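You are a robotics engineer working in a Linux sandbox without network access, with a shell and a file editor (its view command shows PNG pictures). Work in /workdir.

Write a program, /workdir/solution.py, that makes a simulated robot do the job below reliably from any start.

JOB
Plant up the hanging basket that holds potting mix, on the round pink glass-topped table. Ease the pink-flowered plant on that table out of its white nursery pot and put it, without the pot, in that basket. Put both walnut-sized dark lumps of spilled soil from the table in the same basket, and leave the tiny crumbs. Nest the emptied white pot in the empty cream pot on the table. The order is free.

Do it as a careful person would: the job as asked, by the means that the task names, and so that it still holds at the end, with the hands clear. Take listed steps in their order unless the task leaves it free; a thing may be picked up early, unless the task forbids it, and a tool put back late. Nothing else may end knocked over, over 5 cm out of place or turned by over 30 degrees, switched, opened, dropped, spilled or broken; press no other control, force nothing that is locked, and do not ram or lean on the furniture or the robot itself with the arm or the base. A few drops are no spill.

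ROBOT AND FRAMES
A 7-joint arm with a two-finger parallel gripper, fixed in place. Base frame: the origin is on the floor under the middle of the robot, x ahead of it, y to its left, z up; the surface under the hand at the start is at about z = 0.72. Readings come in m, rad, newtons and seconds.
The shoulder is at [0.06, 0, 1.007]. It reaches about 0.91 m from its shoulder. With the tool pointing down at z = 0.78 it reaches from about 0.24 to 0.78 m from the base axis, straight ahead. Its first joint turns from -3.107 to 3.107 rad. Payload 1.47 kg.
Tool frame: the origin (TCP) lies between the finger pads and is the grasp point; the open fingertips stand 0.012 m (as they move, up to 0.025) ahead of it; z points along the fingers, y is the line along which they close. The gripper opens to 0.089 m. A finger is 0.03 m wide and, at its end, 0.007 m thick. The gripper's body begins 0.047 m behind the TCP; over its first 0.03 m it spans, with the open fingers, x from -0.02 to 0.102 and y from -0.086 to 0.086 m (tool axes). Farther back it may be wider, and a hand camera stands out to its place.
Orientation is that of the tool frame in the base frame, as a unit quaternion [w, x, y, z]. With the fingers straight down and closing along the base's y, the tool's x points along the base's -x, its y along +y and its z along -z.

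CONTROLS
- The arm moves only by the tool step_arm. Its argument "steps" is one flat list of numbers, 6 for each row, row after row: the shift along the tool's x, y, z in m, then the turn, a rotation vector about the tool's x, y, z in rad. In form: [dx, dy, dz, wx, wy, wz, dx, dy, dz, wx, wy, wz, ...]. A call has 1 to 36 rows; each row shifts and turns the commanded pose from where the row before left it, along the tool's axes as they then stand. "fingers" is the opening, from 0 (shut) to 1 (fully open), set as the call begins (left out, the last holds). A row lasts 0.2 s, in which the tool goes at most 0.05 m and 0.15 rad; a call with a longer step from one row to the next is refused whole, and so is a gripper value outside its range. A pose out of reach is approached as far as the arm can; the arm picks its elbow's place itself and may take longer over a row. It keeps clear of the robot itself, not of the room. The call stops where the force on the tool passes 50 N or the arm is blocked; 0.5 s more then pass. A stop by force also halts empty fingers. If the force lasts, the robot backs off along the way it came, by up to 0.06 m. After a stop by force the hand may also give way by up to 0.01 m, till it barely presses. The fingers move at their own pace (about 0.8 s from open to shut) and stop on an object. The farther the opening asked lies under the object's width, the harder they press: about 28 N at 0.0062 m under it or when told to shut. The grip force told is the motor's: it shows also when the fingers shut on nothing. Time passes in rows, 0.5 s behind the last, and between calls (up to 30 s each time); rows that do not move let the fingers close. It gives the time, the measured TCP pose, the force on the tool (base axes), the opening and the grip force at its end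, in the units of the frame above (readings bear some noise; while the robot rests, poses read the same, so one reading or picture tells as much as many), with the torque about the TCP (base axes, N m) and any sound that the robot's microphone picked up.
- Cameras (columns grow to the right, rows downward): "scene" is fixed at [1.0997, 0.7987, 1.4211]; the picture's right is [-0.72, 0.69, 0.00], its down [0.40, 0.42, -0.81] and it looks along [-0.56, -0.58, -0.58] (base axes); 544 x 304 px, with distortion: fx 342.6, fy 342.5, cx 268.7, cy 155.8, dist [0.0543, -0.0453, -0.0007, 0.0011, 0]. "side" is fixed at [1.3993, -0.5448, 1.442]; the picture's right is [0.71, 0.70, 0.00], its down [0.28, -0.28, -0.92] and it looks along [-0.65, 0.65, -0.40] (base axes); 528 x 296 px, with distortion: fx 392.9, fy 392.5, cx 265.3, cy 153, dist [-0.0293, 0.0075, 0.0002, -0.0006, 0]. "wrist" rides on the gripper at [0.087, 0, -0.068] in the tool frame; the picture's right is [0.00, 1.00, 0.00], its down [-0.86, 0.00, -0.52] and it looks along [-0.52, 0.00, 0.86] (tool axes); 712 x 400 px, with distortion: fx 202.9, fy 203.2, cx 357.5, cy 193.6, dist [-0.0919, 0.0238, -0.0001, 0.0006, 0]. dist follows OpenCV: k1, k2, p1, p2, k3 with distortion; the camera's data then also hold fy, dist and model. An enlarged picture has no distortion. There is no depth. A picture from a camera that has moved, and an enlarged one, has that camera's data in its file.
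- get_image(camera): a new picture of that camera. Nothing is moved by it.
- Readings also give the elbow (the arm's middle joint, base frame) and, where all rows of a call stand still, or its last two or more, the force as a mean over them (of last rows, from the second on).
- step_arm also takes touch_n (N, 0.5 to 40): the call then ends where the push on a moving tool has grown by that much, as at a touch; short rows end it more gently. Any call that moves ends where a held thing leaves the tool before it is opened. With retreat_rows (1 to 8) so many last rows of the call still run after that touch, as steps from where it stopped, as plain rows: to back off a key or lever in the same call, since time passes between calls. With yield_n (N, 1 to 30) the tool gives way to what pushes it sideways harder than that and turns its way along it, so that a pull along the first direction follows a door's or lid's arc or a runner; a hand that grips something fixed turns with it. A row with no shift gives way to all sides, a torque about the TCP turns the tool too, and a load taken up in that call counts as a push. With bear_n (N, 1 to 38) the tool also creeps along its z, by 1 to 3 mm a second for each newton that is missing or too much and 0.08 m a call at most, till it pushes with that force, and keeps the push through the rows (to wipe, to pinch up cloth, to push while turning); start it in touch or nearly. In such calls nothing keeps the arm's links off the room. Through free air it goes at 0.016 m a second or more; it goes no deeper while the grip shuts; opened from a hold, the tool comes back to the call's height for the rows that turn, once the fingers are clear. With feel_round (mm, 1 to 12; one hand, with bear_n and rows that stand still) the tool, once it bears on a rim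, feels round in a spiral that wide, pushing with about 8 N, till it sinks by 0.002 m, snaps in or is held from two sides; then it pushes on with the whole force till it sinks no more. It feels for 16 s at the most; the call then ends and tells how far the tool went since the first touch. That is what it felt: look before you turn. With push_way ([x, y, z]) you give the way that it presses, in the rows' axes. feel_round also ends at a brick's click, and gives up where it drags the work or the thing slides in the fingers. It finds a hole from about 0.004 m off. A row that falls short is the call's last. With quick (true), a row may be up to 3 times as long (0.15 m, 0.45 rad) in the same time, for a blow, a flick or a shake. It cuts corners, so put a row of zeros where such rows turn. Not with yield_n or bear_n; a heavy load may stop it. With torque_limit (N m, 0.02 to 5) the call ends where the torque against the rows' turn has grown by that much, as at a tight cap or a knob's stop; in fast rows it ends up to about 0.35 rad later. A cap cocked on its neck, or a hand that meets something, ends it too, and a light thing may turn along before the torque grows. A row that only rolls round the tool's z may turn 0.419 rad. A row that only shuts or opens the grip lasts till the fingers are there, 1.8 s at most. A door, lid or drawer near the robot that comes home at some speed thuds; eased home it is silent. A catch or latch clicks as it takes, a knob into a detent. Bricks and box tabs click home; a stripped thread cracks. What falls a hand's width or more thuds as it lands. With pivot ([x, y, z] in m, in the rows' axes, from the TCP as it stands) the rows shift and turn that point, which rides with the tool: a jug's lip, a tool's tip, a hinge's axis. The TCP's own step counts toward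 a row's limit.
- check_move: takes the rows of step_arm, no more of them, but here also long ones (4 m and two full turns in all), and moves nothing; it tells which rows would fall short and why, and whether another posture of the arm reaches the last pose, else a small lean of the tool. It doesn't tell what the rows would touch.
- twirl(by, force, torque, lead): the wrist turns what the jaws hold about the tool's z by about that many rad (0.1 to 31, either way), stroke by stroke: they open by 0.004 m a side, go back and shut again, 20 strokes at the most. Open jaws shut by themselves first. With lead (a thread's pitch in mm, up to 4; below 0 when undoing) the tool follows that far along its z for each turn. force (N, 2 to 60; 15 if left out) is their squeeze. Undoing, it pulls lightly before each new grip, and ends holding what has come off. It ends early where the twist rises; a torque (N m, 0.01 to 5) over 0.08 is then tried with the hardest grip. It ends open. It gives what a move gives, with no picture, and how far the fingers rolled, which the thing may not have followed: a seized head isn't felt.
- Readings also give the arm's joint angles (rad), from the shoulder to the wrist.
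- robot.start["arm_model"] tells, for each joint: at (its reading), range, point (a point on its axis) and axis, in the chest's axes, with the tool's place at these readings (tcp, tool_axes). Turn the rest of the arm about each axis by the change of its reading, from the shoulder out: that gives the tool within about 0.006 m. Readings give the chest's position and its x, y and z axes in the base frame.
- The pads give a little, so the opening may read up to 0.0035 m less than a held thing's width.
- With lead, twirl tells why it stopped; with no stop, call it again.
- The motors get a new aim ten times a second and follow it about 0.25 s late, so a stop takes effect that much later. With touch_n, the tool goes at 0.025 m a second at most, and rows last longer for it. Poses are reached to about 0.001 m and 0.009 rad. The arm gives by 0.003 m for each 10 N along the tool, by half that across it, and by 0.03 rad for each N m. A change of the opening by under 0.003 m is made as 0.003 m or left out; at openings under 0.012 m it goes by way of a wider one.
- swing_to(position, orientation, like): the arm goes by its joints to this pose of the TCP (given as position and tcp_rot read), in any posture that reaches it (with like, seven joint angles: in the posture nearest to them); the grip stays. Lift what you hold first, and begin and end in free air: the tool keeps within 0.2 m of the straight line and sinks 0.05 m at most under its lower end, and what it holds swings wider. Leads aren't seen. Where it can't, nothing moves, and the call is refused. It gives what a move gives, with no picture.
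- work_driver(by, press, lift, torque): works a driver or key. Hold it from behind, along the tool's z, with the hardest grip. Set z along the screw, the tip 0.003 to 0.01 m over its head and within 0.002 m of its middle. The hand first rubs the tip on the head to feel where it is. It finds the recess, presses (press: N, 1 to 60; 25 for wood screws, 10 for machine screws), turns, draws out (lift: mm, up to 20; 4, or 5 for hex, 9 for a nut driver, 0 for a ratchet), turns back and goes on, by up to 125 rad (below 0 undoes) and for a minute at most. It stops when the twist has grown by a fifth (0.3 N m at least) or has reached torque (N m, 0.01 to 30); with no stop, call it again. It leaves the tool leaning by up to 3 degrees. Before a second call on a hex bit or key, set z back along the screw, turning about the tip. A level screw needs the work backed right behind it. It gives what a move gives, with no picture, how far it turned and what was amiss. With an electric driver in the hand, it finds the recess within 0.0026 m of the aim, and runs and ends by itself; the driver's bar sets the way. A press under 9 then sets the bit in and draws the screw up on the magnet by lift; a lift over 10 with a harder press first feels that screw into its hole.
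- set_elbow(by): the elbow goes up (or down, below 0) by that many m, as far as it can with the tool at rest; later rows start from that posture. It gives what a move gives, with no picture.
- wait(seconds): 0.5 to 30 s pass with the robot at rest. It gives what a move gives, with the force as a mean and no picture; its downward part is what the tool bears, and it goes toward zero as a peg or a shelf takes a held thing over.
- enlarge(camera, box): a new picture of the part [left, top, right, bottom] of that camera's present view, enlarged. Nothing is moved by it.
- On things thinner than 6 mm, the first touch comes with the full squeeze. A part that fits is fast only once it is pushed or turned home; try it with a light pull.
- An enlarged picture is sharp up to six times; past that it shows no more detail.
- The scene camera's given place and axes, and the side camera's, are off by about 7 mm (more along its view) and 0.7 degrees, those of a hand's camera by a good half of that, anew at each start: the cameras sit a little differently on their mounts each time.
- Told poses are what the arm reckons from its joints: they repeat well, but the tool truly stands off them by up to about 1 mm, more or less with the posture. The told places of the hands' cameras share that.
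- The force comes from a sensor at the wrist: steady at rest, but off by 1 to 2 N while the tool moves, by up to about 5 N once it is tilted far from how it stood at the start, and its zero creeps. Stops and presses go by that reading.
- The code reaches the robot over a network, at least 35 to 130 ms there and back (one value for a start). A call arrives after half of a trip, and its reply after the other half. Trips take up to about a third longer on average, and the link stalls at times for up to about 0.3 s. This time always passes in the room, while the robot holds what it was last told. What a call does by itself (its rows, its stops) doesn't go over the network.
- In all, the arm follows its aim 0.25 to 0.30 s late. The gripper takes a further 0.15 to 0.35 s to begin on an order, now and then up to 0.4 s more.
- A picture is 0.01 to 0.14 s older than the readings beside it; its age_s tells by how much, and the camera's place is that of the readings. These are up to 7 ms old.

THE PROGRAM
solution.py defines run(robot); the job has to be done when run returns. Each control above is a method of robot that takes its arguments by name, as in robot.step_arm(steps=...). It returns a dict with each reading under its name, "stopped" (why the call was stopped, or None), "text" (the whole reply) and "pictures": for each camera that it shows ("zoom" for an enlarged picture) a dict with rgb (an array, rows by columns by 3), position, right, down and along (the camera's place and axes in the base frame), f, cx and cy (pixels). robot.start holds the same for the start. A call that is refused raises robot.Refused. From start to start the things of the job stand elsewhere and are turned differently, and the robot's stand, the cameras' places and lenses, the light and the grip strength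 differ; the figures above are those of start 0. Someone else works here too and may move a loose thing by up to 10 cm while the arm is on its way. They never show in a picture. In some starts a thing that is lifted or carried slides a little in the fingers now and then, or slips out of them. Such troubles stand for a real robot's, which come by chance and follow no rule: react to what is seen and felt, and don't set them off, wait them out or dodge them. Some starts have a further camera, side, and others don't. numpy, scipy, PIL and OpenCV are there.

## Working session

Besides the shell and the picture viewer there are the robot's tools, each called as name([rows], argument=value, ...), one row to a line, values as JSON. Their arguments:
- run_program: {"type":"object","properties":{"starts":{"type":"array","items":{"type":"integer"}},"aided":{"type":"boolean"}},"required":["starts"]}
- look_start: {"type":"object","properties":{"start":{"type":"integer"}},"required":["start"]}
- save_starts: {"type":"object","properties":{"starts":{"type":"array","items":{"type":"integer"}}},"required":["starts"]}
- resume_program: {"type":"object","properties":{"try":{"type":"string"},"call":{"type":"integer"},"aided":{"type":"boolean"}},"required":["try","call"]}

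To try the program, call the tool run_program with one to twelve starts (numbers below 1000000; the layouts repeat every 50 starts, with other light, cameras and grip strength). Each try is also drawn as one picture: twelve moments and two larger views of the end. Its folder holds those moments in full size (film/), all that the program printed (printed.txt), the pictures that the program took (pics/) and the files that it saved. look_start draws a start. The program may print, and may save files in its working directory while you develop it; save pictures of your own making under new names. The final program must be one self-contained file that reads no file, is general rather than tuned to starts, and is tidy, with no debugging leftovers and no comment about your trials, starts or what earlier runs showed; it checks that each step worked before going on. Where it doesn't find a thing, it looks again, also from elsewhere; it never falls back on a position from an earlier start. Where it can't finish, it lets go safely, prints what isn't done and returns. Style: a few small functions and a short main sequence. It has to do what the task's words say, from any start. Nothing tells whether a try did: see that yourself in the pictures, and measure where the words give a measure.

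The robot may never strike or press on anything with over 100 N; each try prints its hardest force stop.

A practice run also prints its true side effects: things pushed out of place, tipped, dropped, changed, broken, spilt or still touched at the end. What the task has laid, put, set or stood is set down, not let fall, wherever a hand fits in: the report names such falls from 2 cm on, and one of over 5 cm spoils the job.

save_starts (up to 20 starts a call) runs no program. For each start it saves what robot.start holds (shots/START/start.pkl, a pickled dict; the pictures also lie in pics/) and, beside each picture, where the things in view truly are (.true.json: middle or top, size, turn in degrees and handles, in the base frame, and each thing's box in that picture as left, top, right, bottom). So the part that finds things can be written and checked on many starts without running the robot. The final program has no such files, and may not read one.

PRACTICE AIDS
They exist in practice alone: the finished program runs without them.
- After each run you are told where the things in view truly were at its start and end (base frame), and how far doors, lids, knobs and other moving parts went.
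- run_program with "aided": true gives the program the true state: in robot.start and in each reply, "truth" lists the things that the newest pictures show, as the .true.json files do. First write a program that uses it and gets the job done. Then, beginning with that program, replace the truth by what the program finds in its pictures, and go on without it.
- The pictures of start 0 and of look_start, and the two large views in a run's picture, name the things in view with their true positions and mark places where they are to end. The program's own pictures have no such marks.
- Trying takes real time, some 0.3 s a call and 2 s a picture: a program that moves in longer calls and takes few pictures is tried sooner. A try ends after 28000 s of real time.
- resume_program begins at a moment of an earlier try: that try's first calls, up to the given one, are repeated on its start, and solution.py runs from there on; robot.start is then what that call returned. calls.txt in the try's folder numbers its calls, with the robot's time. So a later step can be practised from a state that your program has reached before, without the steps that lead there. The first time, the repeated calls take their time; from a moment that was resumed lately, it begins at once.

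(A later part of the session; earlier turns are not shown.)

```bash
cd /workdir; wc -l src/*.py
```

```text
  313 src/a_core.py
   47 src/b_truth.py
  239 src/b_view.py
  674 src/c_task.py
  120 src/d_debug.py
    7 src/e_params.py
    1 src/p0.py
   11 src/p1.py
   32 src/p10.py
    3 src/p11.py
    9 src/p12.py
   19 src/p13.py
   24 src/p2.py
   25 src/p3.py
   18 src/p4.py
   26 src/p5.py
   43 src/p6.py
   10 src/p7.py
   13 src/p8.py
   18 src/p9.py
   12 src/v.py
 1664 total
```

```bash
cd /workdir; cat src/c_task.py
```

```text
# ---------------------------------------------------------------- what is where

class Job:
    """The arm, and where the things were last seen. A thing's place is the middle of its foot."""

    def __init__(self, robot):
        self.robot, self.arm = robot, Arm(robot)
        self.table, _ = find_table([View(picture) for picture in robot.start["pictures"].values()])
        self.basket = self.ahead = self.lane = self.plant = self.branch = self.jar = self.cream_home = self.fallen = None
        self.pots, self.clods, self.gathered, self.planted = {}, [], 0, False
        self.mounting, self.dip = np.zeros(3), BALL_DIP

    def spot(self, distance, angle):
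        """A place on the table, by its distance from the middle and its angle from the basket."""
        return self.table + distance * heading(self.ahead + angle)

    def hulls(self, *but):
        things = {"basket": [placed(1.03 * BASKET, self.basket)]}
        things.update({name: [placed(1.12 * POT, foot - 0.01 * UP)] for name, foot in self.pots.items()})
        if self.plant:
            things["plant"] = [placed(1.1 * BALL, *self.plant)]
        if self.jar is not None:
            things["jar"] = [placed(1.1 * JAR, self.jar)]
        return [hull for name, hulls in things.items() if name not in but for hull in hulls]

    def obstacles(self, *but):
        rings = [(self.basket, *ring) for ring in ((0.165, 0.192, 0.13, 0.157), (0.14, 0.175, 0.09, 0.13), (0, 0.15, 0, 0.06))]
        rings += [(foot, 0, *ring) for name, foot in self.pots.items() if name not in but
                  for ring in ((0.046, 0, 0.07), (POT_RIM, 0.07, POT_HEIGHT + foot[2] - TABLE))]
        rings += [(clod, 0, 0.022, 0, 0.03) for clod in self.clods]
        if self.jar is not None:
            rings += [(self.jar, 0, 0.052, 0, 0.17), (self.jar, 0, 0.1, 0.165, 0.175)]
        if "plant" in but:
            return rings
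        foot, axes = self.plant
        if axes[2, 2] < 0.8:
            return rings + [(foot + 0.17 * axes[:, 2], 0, 0.11, 0, 0.22), (foot + 0.055 * axes[:, 2], 0, 0.055, 0, 0.1)]
        return rings + [(foot, 0, radius, low + foot[2] - TABLE, high + foot[2] - TABLE)
                        for radius, low, high in ((0.085, 0.122, 0.25), (0.105, 0.135, 0.215), (0.125, 0.145, 0.18))]

    def view(self):
        self.arm.rest()
        picture = self.robot.get_image(camera="wrist")["pictures"]["wrist"]
        hand = [placed(part, self.arm.p, self.arm.R) for part in hand_parts(self.arm.width)]
        return View(picture, self.arm.R, self.mounting).classify(self.table, hand)

    def close_view(self, view, place):
        column, row = np.clip(view.pixels(place), 36, np.array(view.size[::-1]) - 37).astype(int).tolist()
        reply = self.robot.enlarge(camera="wrist", box=[column - 36, row - 36, column + 36, row + 36])
        return View(reply["pictures"]["zoom"], self.arm.R, self.mounting)

    def sides(self, target):
        first = np.copysign(80, self.arm.joints[6])
        return azimuth_of(target) + np.array([first, -first, 180, 125, -125])

    def look(self, see, target, back, azimuths, count=2):
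        """View the target from one side after another; tells whether `see` found what it looks for."""
        views = []
        for azimuth in azimuths:
            self.arm.travel(above(target - back * heading(azimuth)), tool(azimuth), OPEN)
            views.append(self.view())
            if len(views) >= count and see(views[-count:]):
                return True
        return False

    def find(self, see, target, back=0.04, azimuths=None):
        if not self.look(see, target, back, self.sides(target) if azimuths is None else azimuths):
            raise Setback("it is not to be seen from any side")

    def see_table(self, views):
        self.table, ring = find_table(views)
        self.pots, self.plant, self.jar = {}, None, None
        if ring < 0.1 or not self.see_basket(views):
            return False
        self.ahead = azimuth_of(self.basket - self.table)
        if not (self.see_potted(views) and self.see_pot(views, "cream", self.table, GLASS)):
            return False
        jar, share = find_upright(Evidence(views, "pot", self.hulls()), JAR, self.table, GLASS)
        self.jar = jar if share > 0.1 else None
        return True

    def see_mounting(self, views):
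        """Find the camera's offset on the hand that makes all the views agree on the cream pot's place."""
        feet, shares = zip(*(find_upright(Evidence([view], "pot", self.hulls("cream")), POT, self.pots["cream"], 0.12)
                             for view in views))
        equations = np.vstack([np.c_[np.eye(2), -view.hand[:2, :2]] for view in views])
        solution, misfit = np.linalg.lstsq(equations, np.array(feet)[:, :2].ravel(), rcond=None)[:2]
        if min(shares) < 0.25 or misfit[0] > 0.007 ** 2:
            return False
        self.mounting[:2] += solution[2:]
        return True

    def see_basket(self, views):
        foot, share = find_upright(Evidence(views, "basket"), BASKET, self.table, 0.26)
        if share < 0.12 or apart(foot, self.table) > GLASS:
            return False
        self.basket, self.lane = foot, azimuth_of(foot) + 28
        return True

    def see_potted(self, views):
        foot, share = find_upright(Evidence(views, "leaves", self.hulls("white", "plant")), LEAVES, self.table, GLASS)
        if share < 0.25:
            return False
        if not self.see_pot(views, "white", foot, 0.03, 0.025):
            self.pots["white"] = foot
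        self.plant = (self.pots["white"], np.eye(3))
        return True

    def see_pot(self, views, name, near, radius, least=0.25):
        others = self.hulls(name, *(["plant"] if self.plant and apart(self.plant[0], near) < 0.04 else []))
        shape = np.r_[POT, POT - (near[2] - TABLE) * UP]
        foot, share = find_upright(Evidence(views, "pot", others), shape, near, radius, near[2])
        if share > least:
            self.pots[name] = foot
        return share > least

    def see_clods(self, views):
        self.see_basket(views)
        if not self.planted:
            self.see_potted(views)
            self.see_pot(views, "cream", self.pots["cream"], 0.12)
        self.clods = find_clods(Evidence(views, "clod", self.hulls()), self.table)
        return bool(self.clods)

    def see_ball(self, views):
        foot, axes, share = find_lying(Evidence(views, "ball", self.hulls("plant")), BALL, LYING, self.table, GLASS)
        leafy = Evidence(views, "leaves").share(placed(LEAVES, foot, axes))
        if share < 0.25 or leafy < 0.15 or apart(foot, self.table) > TABLE_RIM + 0.03:
            return False
        self.plant = (foot, axes)
        self.branch = find_branch(views, foot, axes)
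        return True

    def see_pots(self, views):
        """Find both empty pots; the white one may have fallen over."""
        self.see_basket(views)
        if not self.see_pot(views, "cream", self.pots["cream"], 0.12):
            return False
        evidence, near = Evidence(views, "pot", self.hulls("white")), self.pots["white"]
        foot, share = find_upright(evidence, POT, near, 0.2)
        *fallen, lying_share = find_lying(evidence, POT, POT_LYING, near, 0.2, range(0, 360, 45))
        self.fallen = fallen if evidence.score(placed(POT, *fallen)) > evidence.score(placed(POT, foot)) else None
        if (lying_share if self.fallen else share) < 0.25:
            return False
        self.pots["white"] = foot
        return True

    def see_planted(self, views):
        foot, share = find_upright(Evidence(views, "leaves"), LEAVES, self.basket, 0.25, TABLE + 0.06)
        self.planted = share > 0.2 and apart(foot, self.basket) < BASKET_RIM + 0.06
        if self.planted:
            self.plant = (foot, np.eye(3))
        return self.planted


def stand_clear(job):
    """Set down whatever is held, let go of it, and draw the hand back."""
    arm = job.arm
    if arm.holds():
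        with suppress(Setback):
            arm.lower(TABLE + 0.025, 2.5)
        arm.grip(arm.width + 0.015)
    if arm.p[2] < TRAVEL - 0.05:
        with suppress(Setback):
            arm.go(arm.p - 0.14 * arm.R[:, 2], step=0.012)


def survey(job):
    job.find(job.see_table, job.table, 0.15)
    job.look(job.see_mounting, job.pots["cream"], 0.04, job.sides(job.pots["cream"]), 3)
    job.find(job.see_table, job.table, 0.15)
    return True


# ---------------------------------------------------------------- the lumps of soil

def measure_clod(job, clod):
    """A lump's place, the narrow and long widths of its firm core, and the azimuth of its length."""
    def merit(camera):
        sight = np.linspace(clod, camera, 12)[1:]
        return min(least_gap(sight, 0, job.obstacles()), 0.04) - 0.1 * apart(camera, clod)

    camera = max((at_height(place, TRAVEL + 0.07) for place in places_around(clod, 0.15, 0.03)), key=merit)
    azimuth = next(side for side in job.sides(clod) if (clod - camera) @ heading(side) > -0.035)
    job.arm.travel(above(camera + 0.087 * heading(azimuth)), tool(azimuth), OPEN)
    view = job.view()
    evidence = Evidence([view], "clod", job.hulls())
    seen = [c for c in find_clods(evidence, job.table) if apart(c, clod) < 0.02]
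    if not seen and evidence.share(placed(CLOD, clod)) < 0:
        raise Setback("no lump is to be seen there from above")
    clod = (clod + seen[0]) / 2 if seen else clod
    widths, length = clod_outline(job.close_view(view, clod), clod)
    return clod, np.interp(widths, *zip(*CLOD_CORE)), length


def grasp_clod(job, clod):
    """Take a lump across its narrow way if the hand has room for that, or else across its length."""
    arm = job.arm
    clod, widths, length = measure_clod(job, clod)

    def way(quarter, askew, pitch, straight):
        reach = 0.024 * np.cos(np.radians(pitch)) + 0.013 * np.sin(np.radians(abs(pitch)))
        place, azimuth = at_height(clod, TABLE + 0.003 + reach), length + 90 * quarter + askew
        poses = [drawn_back(place, tool(azimuth, pitch), distance, straight) for distance in (0.2, 0.11, 0.06, 0.03, 0)]
        poses.insert(0, (above(poses[0][0]), tool(azimuth)))
        return 18 * (quarter % 2) + askew / 5 + abs(pitch) / 6 - 5 * straight, poses

    ways = [way(*choice) for choice in product(range(4), (5, 15, 25, 35), range(-56, 49, 8), (0.03, 0.11, 0.2))]
    poses = best_way(arm, ways, 0.06, job.obstacles(), 0.01)
    place, R = poses[-1]
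    arm.travel(*poses[0], 0.062)
    if arm.follow(poses[1:4], touch_n=6):
        failure = "something is in the hand's way"
    elif Evidence([job.view()], "clod", job.hulls()).share(placed(CLOD, clod)) < -0.2:
        failure = "the lump is no longer there"
    elif arm.follow(poses[4:], step=0.005, touch_n=3) and arm.p[2] > place[2] + 0.005:
        failure = "something is under the fingers"
    elif close_on_clod(arm, widths[int(abs(R[:, 1] @ heading(length)) > 0.7)]):
        return
    else:
        failure = "missed the lump"
    arm.grip(0.055)
    arm.follow([pose for pose in poses[::-1] if pose[0][2] > arm.p[2] + 0.005])
    raise Setback(failure)


def close_on_clod(arm, width):
    """Jaws that stop just short of their aim jolt a lump apart, so the aim lies well under its width."""
    arm.grip(width + 0.007)
    opening = width - 0.0052
    while opening > 0.015:
        arm.grip(opening)
        short = arm.width - opening
        if short > 0.002 and arm.squeeze > 3:
            return True
        opening -= 0.0032 if arm.squeeze > 0.9 else 0.0045
    return False


def carry_clod(job, angle):
    """Carry the lump low to the basket, in one sweep over its rim, and down onto the mix."""
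    arm, place = job.arm, job.basket + 0.092 * heading(job.lane + angle)
    start, R, azimuth = arm.p + 0.006 * UP, arm.R, azimuth_of(-arm.R[:, 0])

    def way_over(straight, share, gate, z, slant, by):
        back = start - straight * R[:, 2]
        low, gate = at_height(back, max(back[2], TABLE + 0.06)), at_height(job.spot(*gate), z)
        near = low + share * at_height(job.spot(0.12, 222) - low, 0)
        top = at_height(near + slant * (gate - near), z)
        poses = [(p, R) for p in (start, back, low, near, top)] + [(gate, tool(azimuth + by))]
        return 20 * straight - 3 * share + 40 * z + 10 * apart(gate, job.table) - slant + abs(by) / 30, poses

    def way_in(azimuth, lean):
        R = turn(heading(azimuth_of(place) - 90), lean) @ tool(azimuth)
        poses = [over[-1]] + [(at_height(place, z), R) for z in (0.92, 0.88, 0.825)]
        return lean / 10 + np.linalg.norm(rotation_vector(over[-1][1].T @ R)) / 2, poses

    choices = product((0.024, 0.11, 0.2), (0, 0.3, 0.6, 1), ((0.05, 240), (0.12, 260)), (0.925, 1.01),
                      (0, 0.5), (0, 45, -45))
    over = best_way(arm, [way_over(*choice) for choice in choices], 0.04, job.obstacles(), 0.012, True)
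    choices = product(range(0, 360, 15), range(0, 33, 8))
    down = best_way(arm, [way_in(*choice) for choice in choices], 0.055, job.obstacles(), 0.008, True)
    low = sum(p[2] < TABLE + 0.07 for p, _ in over)
    arm.follow(over[:low], step=0.015)
    arm.follow(over[low:] + down[1:-1], step=0.04, sweep=0.14)
    if not arm.holds():
        raise Slip("the fingers are empty")
    for _ in range(2):
        arm.lower(0.8, 1.2)
        arm.rest(1)
    arm.grip(arm.width + 0.01)
    arm.go(*down[1])


def gather_clod(job):
    sides = job.sides(job.table)
    if not job.look(job.see_clods, job.table, 0.15, sides if job.gathered < 2 else sides[:2]):
        return job.gathered >= 2
    clearest = job.clods[:max(1, 2 - job.gathered)]
    grasp_clod(job, job.clods.pop(np.argmax([apart(clod, job.pots["white"]) for clod in clearest])))
    try:
        carry_clod(job, 170 if job.planted else 98 + 36 * (job.gathered % 2))
    except Slip:
        if apart(job.arm.p, job.basket) > 0.16:
            raise
    job.gathered += 1
    return False


# ---------------------------------------------------------------- unpotting

def side_grasp(forward, up, dip, roll, azimuth=0):
    """A grasp from the side, as the place and frame of the tool in the thing's own axes."""
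    return forward * heading(azimuth) + up * UP, tool(azimuth, 90 - dip, roll)


def held(place, axes, grasp, point=(0, 0)):
    """The tool pose that brings a point (forward, up) of a held thing with these axes to a place."""
    offset, frame = grasp
    return place + axes @ (offset - [point[0], 0, point[1]]), axes @ frame


def slew_to_reach(arm, pose_at, most):
    """By how much the hand's heading has to be turned to the right for a pose to be in easy reach."""
    return next((slew for slew in range(0, most, 5) if arm.kinematics.at_ease(*pose_at(slew))), most)


def grasp_potted(job):
    """Come in under the leaves, rolled so that the camera passes them, and take the pot's sides."""
    arm = job.arm
    slew = slew_to_reach(arm, lambda by: held(job.pots["white"], np.eye(3),
                                              side_grasp(-0.15, 0.068, 17, 230, job.ahead + 74.6 - by)), 25)
    azimuth = job.ahead + 74.6 - slew

    def pose(back, rise, dip, roll=0):
        return job.pots["white"] - back * heading(azimuth) + (0.038 + rise) * UP, tool(azimuth, 90 - dip, 180 + roll)

    def see_again(within):
        before = job.pots["white"]
        if not job.see_pot([job.view()], "white", before, 0.02, 0.2) or apart(before, job.pots["white"]) > within:
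            arm.follow([pose(0.15, 0.03, 17, 50), pose(0.19, 0.12, 35, 25)], step=0.02)
            raise Setback("the plant is no longer there")

    arm.travel(*pose(0.19, 0.29, 90), 0)
    arm.follow([pose(0.19, 0.12, 35, 25), pose(0.15, 0.03, 17, 50)])
    see_again(0.03)
    arm.follow([pose(0.15, 0.03, 17, 50), pose(0.075, 0.005, 17, 50), pose(0.075, 0, 12)], step=0.02, sweep=0.08)
    see_again(0.012)
    arm.grip(OPEN)
    arm.go(*pose(0.03, 0, 12), step=0.004)
    lift_pot(arm, *pose(-0.01, 0, 12))
    return POUR_SIDE - slew


def lift_pot(arm, place, R):
    """Creep forward till the pot sits deep between the fingers, take it, and lift it off the table."""
    arm.go(place, R, step=0.0012)
    arm.grip(0.078)
    if not arm.holds():
        raise Setback("missed the pot")
    arm.go(arm.p + 0.02 * UP, step=0.01)


def carry_pot(arm, place, R):
    """A pot that slid in the fingers meets the table early; it is pressed upright and taken anew."""
    forward = unit(at_height(R[:, 2], 0))
    for _ in range(3):
        arm.go(place, R, step=0.02, sweep=0.08)
        if not arm.lower(place[2] - 0.011, 3):
            return
        arm.go(arm.p - 0.036 * forward - 0.012 * UP, step=0.0015, bear_n=10, push_way=(-R[2]).tolist())
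        arm.grip(OPEN)
        arm.go(at_height(arm.p, TABLE + 0.038), tool(azimuth_of(forward), 78, 180), step=0.003)
        lift_pot(arm, arm.p + 0.012 * forward, arm.R)


def pour(job, hand, steeper):
    """Tip the pot till the leaves lie on the table, and draw it back off the root ball."""
    arm = job.arm
    grasp = side_grasp(-0.006, 0.036, 7.5, 180, hand)
    spot, azimuth = job.spot(0.267, 178.5), job.ahead + 9.6

    def tipped(s):
        return held(spot + 0.02 * UP, leaning(azimuth + 30 * (1 - s), 5 + 53 * s), grasp, (POT_FOOT, 0))

    carry_pot(arm, *tipped(0))
    arm.follow([tipped(s) for s in np.linspace(0, 1, 9)])
    for along, rise, tilt in POUR:
        mouth = spot + along * heading(azimuth) + rise * UP
        arm.go(*held(mouth, leaning(azimuth, tilt + steeper), grasp, (POT_RIM, POT_HEIGHT)), step=0.004, sweep=0.04)
        if arm.squeeze < 7 and arm.aim > 0.07:
            arm.grip(arm.aim - 0.0032)
    arm.go(*held(job.spot(*STAND) + 0.15 * heading(azimuth + 170) + 0.07 * UP,
                 leaning(azimuth + 10, 55) @ turn(UP, 0.7 * hand), side_grasp(-0.008, 0.04, 8, 180)))


def stand_heading(job):
    def pose_at(slew):
        return held(job.spot(*STAND), np.eye(3), side_grasp(-0.1, 0.032, 18, 180, job.ahead + 44.6 - slew))

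    return job.ahead + 44.6 - slew_to_reach(job.arm, pose_at, 40)


def right_pot(job):
    """Bring the pot upright, just over a free place beside the plant."""
    grasp = side_grasp(-0.008, 0.04, 8, 180)
    spot, azimuth = job.spot(*STAND), stand_heading(job)
    job.arm.follow([held(spot - 0.03 * heading(azimuth) + 0.03 * UP, leaning(azimuth, 4), grasp),
                    held(spot + 0.02 * UP, leaning(azimuth, 4), grasp)])


def stand_pot(job):
    arm, azimuth = job.arm, stand_heading(job)
    if arm.lower(arm.p[2] - 0.035, 2) and arm.p[2] > TABLE + 0.046:
        arm.lower(TABLE + 0.04, 10)
    arm.grip(OPEN)
    start, R, u = arm.p, tool(azimuth, 72, 180), heading(azimuth)
    job.pots["white"] = job.spot(*STAND)
    arm.go(start - 0.008 * u - 0.008 * UP, R, step=0.004)
    arm.go(start - 0.09 * u - 0.008 * UP, R, step=0.008)
    arm.go(start - 0.12 * u + 0.2 * UP, tool(azimuth, 30, 180))


def pick_up_fallen(job):
    """Straddle the narrow end of the fallen pot, take it farther up, and stand it again."""
    arm, azimuth = job.arm, stand_heading(job)
    poses = [held(*job.fallen, side_grasp(forward, up, 8, 180))
             for forward, up in ((-0.16, 0.003), (-0.06, 0.003), (-0.008, 0.003), (-0.008, 0.04))]
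    arm.travel(*poses[0], OPEN)
    arm.go(*poses[1])
    if arm.go(*poses[2], step=0.005, touch_n=3):
        raise Setback("the fingers met the pot")
    arm.go(*poses[3], step=0.004)
    arm.grip(0.079)
    if not arm.holds():
        raise Setback("missed the fallen pot")
    arm.go(at_height(arm.p, 0.97), step=0.02)
    arm.go(at_height(job.spot(*STAND) - 0.06 * heading(azimuth), 0.97), tool(azimuth, 0, 180))
    arm.go(arm.p - 0.06 * UP, tool(azimuth, 70, 180))
    right_pot(job)
    stand_pot(job)


def unpot(job):
    if job.plant[1][2, 2] < 0.8 and job.look(job.see_ball, job.plant[0], 0.08, job.sides(job.plant[0])[:2]):
        return True
    job.find(job.see_potted, job.table, 0.15)
    hand = grasp_potted(job)
    full = job.arm.load()
    job.plant = (job.spot(0.237, 177) + 0.03 * UP, leaning(job.ahead, LYING))
    for steeper in (0, 6, 12):
        pour(job, hand, steeper)
        right_pot(job)
        emptied = full - job.arm.load() > 1.7
        if emptied:
            break
    stand_pot(job)
    return emptied


# ---------------------------------------------------------------- moving empty pots

def rim_pose(foot, side, flip, rise):
    """The pinch on the wall of a pot at the given side, the pads parallel to the wall."""
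    R = turn(heading(side + 90), 7) @ tool(side + 90 * flip)
    return foot + (POT_RIM - 0.0025) * heading(side) + (POT_HEIGHT - 0.002 + rise) * UP, R


def pinch_pot(job, name, target, lift, turns):
    """Pinch a pot's rim at a side where the hand has room all the way to the target."""
    arm, foot = job.arm, job.pots[name]

    def way(side, flip, other):
        poses = [rim_pose(foot, side, flip, rise) for rise in (0.16, 0.025, 0, lift + target[2] - foot[2])]
        poses += [rim_pose(target, other, flip, rise) for rise in (lift, 0)]
        return abs(other - side) / 30 + abs(wrapped(other - azimuth_of(-target))) / 60, poses

    ways = [way(side, flip, side + by) for side in range(0, 360, 15) for flip in (1, -1) for by in turns]
    poses = best_way(arm, ways, 0.03, job.obstacles("white", "cream"), 0.025)
    arm.travel(*poses[0], 0.032)
    arm.go(*poses[1])
    if not job.see_pot([job.view()], name, foot, 0.02, 0.15) or apart(foot, job.pots[name]) > 0.015:
        raise Setback("the pot is no longer there")
    if arm.go(*poses[2], step=0.005, touch_n=4):
        raise Setback("the fingers met the rim")
    arm.grip(0.012)
    arm.grip(0)
    if not arm.holds():
        arm.grip(0.03)
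        raise Setback("missed the rim")
    return poses[3:]


def release_pot(job, name, foot):
    job.arm.grip(0.02)
    job.arm.go(job.arm.p - 0.1 * job.arm.R[:, 2])
    job.pots[name] = foot


def shift_pot(job, name, target):
    """Move a pot, or two nested ones, just over the table without turning it."""
    arm = job.arm
    *poses, (home, _) = pinch_pot(job, name, target, 0.006, (0,))
    arm.follow(poses, step=0.012)
    arm.lower(home[2] - 0.008, 2)
    release_pot(job, name, target)


def make_room(job):
    """Move the cream pot aside if it stands where the plant is to be tipped out."""
    cream = job.pots["cream"]
    job.find(lambda views: job.see_pot(views, "cream", cream, 0.2), cream)
    cream = job.pots["cream"]
    if apart(cream, job.spot(*STAND)) > 0.125 and apart(cream, job.spot(0.1, 180)) > 0.17:
        return True
    if job.cream_home is None:
        job.cream_home = cream
    shift_pot(job, "cream", job.spot(0.22, 251))
    return False


def put_back(job):
    if job.cream_home is None:
        return True
    job.find(lambda views: job.see_pot(views, "white", job.pots["white"], 0.12), job.pots["white"])
    if apart(job.pots["white"], job.cream_home) < 0.02:
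        return True
    shift_pot(job, "white", job.cream_home + NESTED * UP)
    return False


def nest(job):
    arm = job.arm
    job.find(job.see_pots, (job.pots["white"] + job.pots["cream"]) / 2)
    if job.fallen:
        pick_up_fallen(job)
        return False
    foot, target = job.pots["white"], job.pots["cream"] + NESTED * UP
    lifted, over, (home, R) = pinch_pot(job, "white", target, 0.105, (0, 30, -30, 60, -60))
    arm.go(*lifted, step=0.025)
    arm.go(*over, step=0.025, sweep=0.1)
    if not arm.go(home + 0.04 * UP, R, step=0.015, touch_n=3):
        arm.lower(home[2] - 0.025, 3)
    if not arm.holds():
        raise Slip("the fingers are empty")
    if abs(arm.p[2] - home[2]) > 0.012:
        arm.follow([over, lifted], step=0.025, sweep=0.1)
        arm.lower(TABLE + 0.1, 2)
        release_pot(job, "white", foot)
        raise Setback("the pot did not sink into the other")
    release_pot(job, "white", target)
    del job.pots["cream"]
    return True


# ---------------------------------------------------------------- planting

def grasp_ball(job):
    """Slide the open fingers along the lying root ball from its foot, leaning off the trailing branch."""
    arm, (foot, axes) = job.arm, job.plant
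    lean = np.sign(job.branch) * np.clip(70 - abs(job.branch), 0, 49)
    hover, *poses = [held(foot, axes @ turn(UP, lean), side_grasp(*way, 0)) for way in SLIDE_ON]
    if clearance([hover] + poses, OPEN, job.obstacles("plant")) < -0.01:
        raise Setback("there is no room for the hand")
    arm.travel(*hover, OPEN)
    evidence = Evidence([job.view()], "ball", job.hulls("plant"))
    seen, _, share = find_lying(evidence, BALL, LYING, foot + BALL_HEIGHT / 2 * axes[:, 2], 0, [azimuth_of(axes[:, 2])])
    if share < 0.4 or apart(seen, foot) > 0.015:
        raise Setback("the plant is no longer there")
    if arm.follow(poses, step=0.005, touch_n=15) and arm.off(poses[-1]) > 0.018:
        raise Setback("something is in the hand's way")
    for width in np.arange(0.0798, 0.06, -0.0032):
        arm.grip(width)
        if arm.squeeze > 13:
            return
    raise Setback("missed the root ball")


def measure_dip(taken, now, place, R):
    """The fingers' dip to the root ball, from how its specks have moved since it was taken at the pose."""
    def specks(view, forward, up, dip, twist):
        offset, frame = side_grasp(forward, up, dip, 0)
        skin = taken.sample(view.colours[0], place + (BALL_SIDE @ turn(UP, twist) - offset) @ frame @ R.T)
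        return unit((skin - cv2.GaussianBlur(skin, (0, 0), 4)).ravel())

    pattern = specks(taken, -0.004, BALL_GRIP, BALL_DIP, 0)
    guesses = product(np.arange(-0.02, 0, 0.004), np.arange(0.063, 0.095, 0.003), range(-5, 22, 3), range(-8, 9, 4))
    hold = climb(lambda hold: specks(now, *hold) @ pattern, guesses, (0.002, 0.001, 1, 2))
    log('SEE hold', hold, '%.2f' % (specks(now, *hold) @ pattern))
    return hold[2] if specks(now, *hold) @ pattern > 0.55 else BALL_DIP - 5


def planting_pose(job, reach, z, left=7):
    """The hand holding the plant beyond the basket's middle, leaning it outward and towards its branch."""
    forward = heading(job.lane)
    axes = turn(forward, -left * np.sign(job.branch)) @ leaning(job.lane, max(9, 19 - job.dip))
    place, R = held(job.basket + reach * forward, axes, side_grasp(-0.004, BALL_GRIP, job.dip, 0))
    return at_height(place, z), R


def carry_plant(job):
    """Right the plant and carry it over the rim of the basket."""
    arm, (_, axes), taken = job.arm, job.plant, job.view()
    start, R, hinge = arm.p, arm.R, unit(np.cross(axes[:, 2], UP))
    back = -0.05 * heading(azimuth_of(axes[:, 2]))
    job.dip = BALL_DIP - 3
    over, level = planting_pose(job, REACH, 0.97, 0)
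    try:
        arm.follow([(start + 0.1 * s * UP + min(4 * s, 1) * back, turn(hinge, s * LYING) @ R)
                    for s in np.linspace(0, 0.95, 16)[1:]])
        arm.follow([(at_height(job.spot(0.12, 195), over[2]), level), (over, level)], step=0.025)
        job.dip = measure_dip(taken, job.view(), start, R)
        arm.go(*planting_pose(job, REACH, 0.915), step=0.012, sweep=0.06)
    finally:
        job.plant = (at_height(arm.p, TABLE), axes)


def bed_in(job):
    """Rock the root ball down into the mix, drawing it back as its foot slides down the slope."""
    arm = job.arm
    load = arm.load()
    arm.lower(0.864, 2.5)
    z = arm.p[2]
    for reach in np.linspace(REACH, REACH - 0.018, 10)[1:]:
        if z > 0.863 and load + arm.force[2] < 11:
            z -= 0.005
        p, R = planting_pose(job, reach, z)
        arm.follow([(p, R @ turn(UP, roll)) for roll in (4, -4, 4, -4, 0)], sweep=0.07)


def leave_plant(job):
    """Open the fingers, turn them off the branch, and back out from under the leaves."""
    arm = job.arm
    arm.grip(OPEN)
    start, R = arm.p, arm.R
    away = 14 - slew_to_reach(arm, lambda by: (start, turn(UP, 14 - by) @ R), 10) if job.branch > 0 else 0
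    with suppress(Setback):
        arm.go(start + 0.004 * UP, turn(UP, away) @ R, sweep=0.06)
    arm.follow([(start - back * heading(job.lane + away) + rise * UP, tool(job.lane + away, 90 - dip))
                for back, rise, dip in EXIT], step=0.007, sweep=0.05)


def find_plant(job):
    """View the lying plant from behind its foot, where the leaves hide neither ball nor branch."""
    for _ in range(2):
        foot, axes = job.plant
        job.find(job.see_ball, foot, 0.08, azimuth_of(axes[:, 2]) + np.array([50, -50, 180, 110, -110]))
        if apart(foot, job.plant[0]) < 0.04 and axes[:, 2] @ job.plant[1][:, 2] > 0.95:
            break


def plant_up(job):
    if apart(job.plant[0], job.basket) < BASKET_RIM and job.look(job.see_planted, job.basket, 0.1, job.sides(job.basket)):
        return True
    find_plant(job)
    grasp_ball(job)
    carry_plant(job)
    try:
        bed_in(job)
    except Setback as why:
        print("bed_in:", why)
    leave_plant(job)
    return False


# ---------------------------------------------------------------- the job

def persist(job, step, tries):
    """Run a step till it reports that it is done."""
    for _ in range(tries):
        try:
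            if step(job):
                return True
        except Setback as why:
            print(f"{step.__name__}: {why}")
            stand_clear(job)
    return False


def main(robot):
    job = Job(robot)
    found = persist(job, survey, 3)
    gathered = found and persist(job, gather_clod, 10)
    bare = found and persist(job, make_room, 4) and persist(job, unpot, 3)
    nested = bare and persist(job, nest, 5)
    planted = bare and persist(job, plant_up, 5)
    gathered = gathered or planted and persist(job, gather_clod, 6)
    tidy = not nested or persist(job, put_back, 4)
    for done, part in ((gathered, "both lumps of soil in the basket"), (planted, "the plant in the basket"),
                       (nested, "the white pot in the cream pot"), (tidy, "the cream pot back in its place")):
        if not done:
            print("not done:", part)
```

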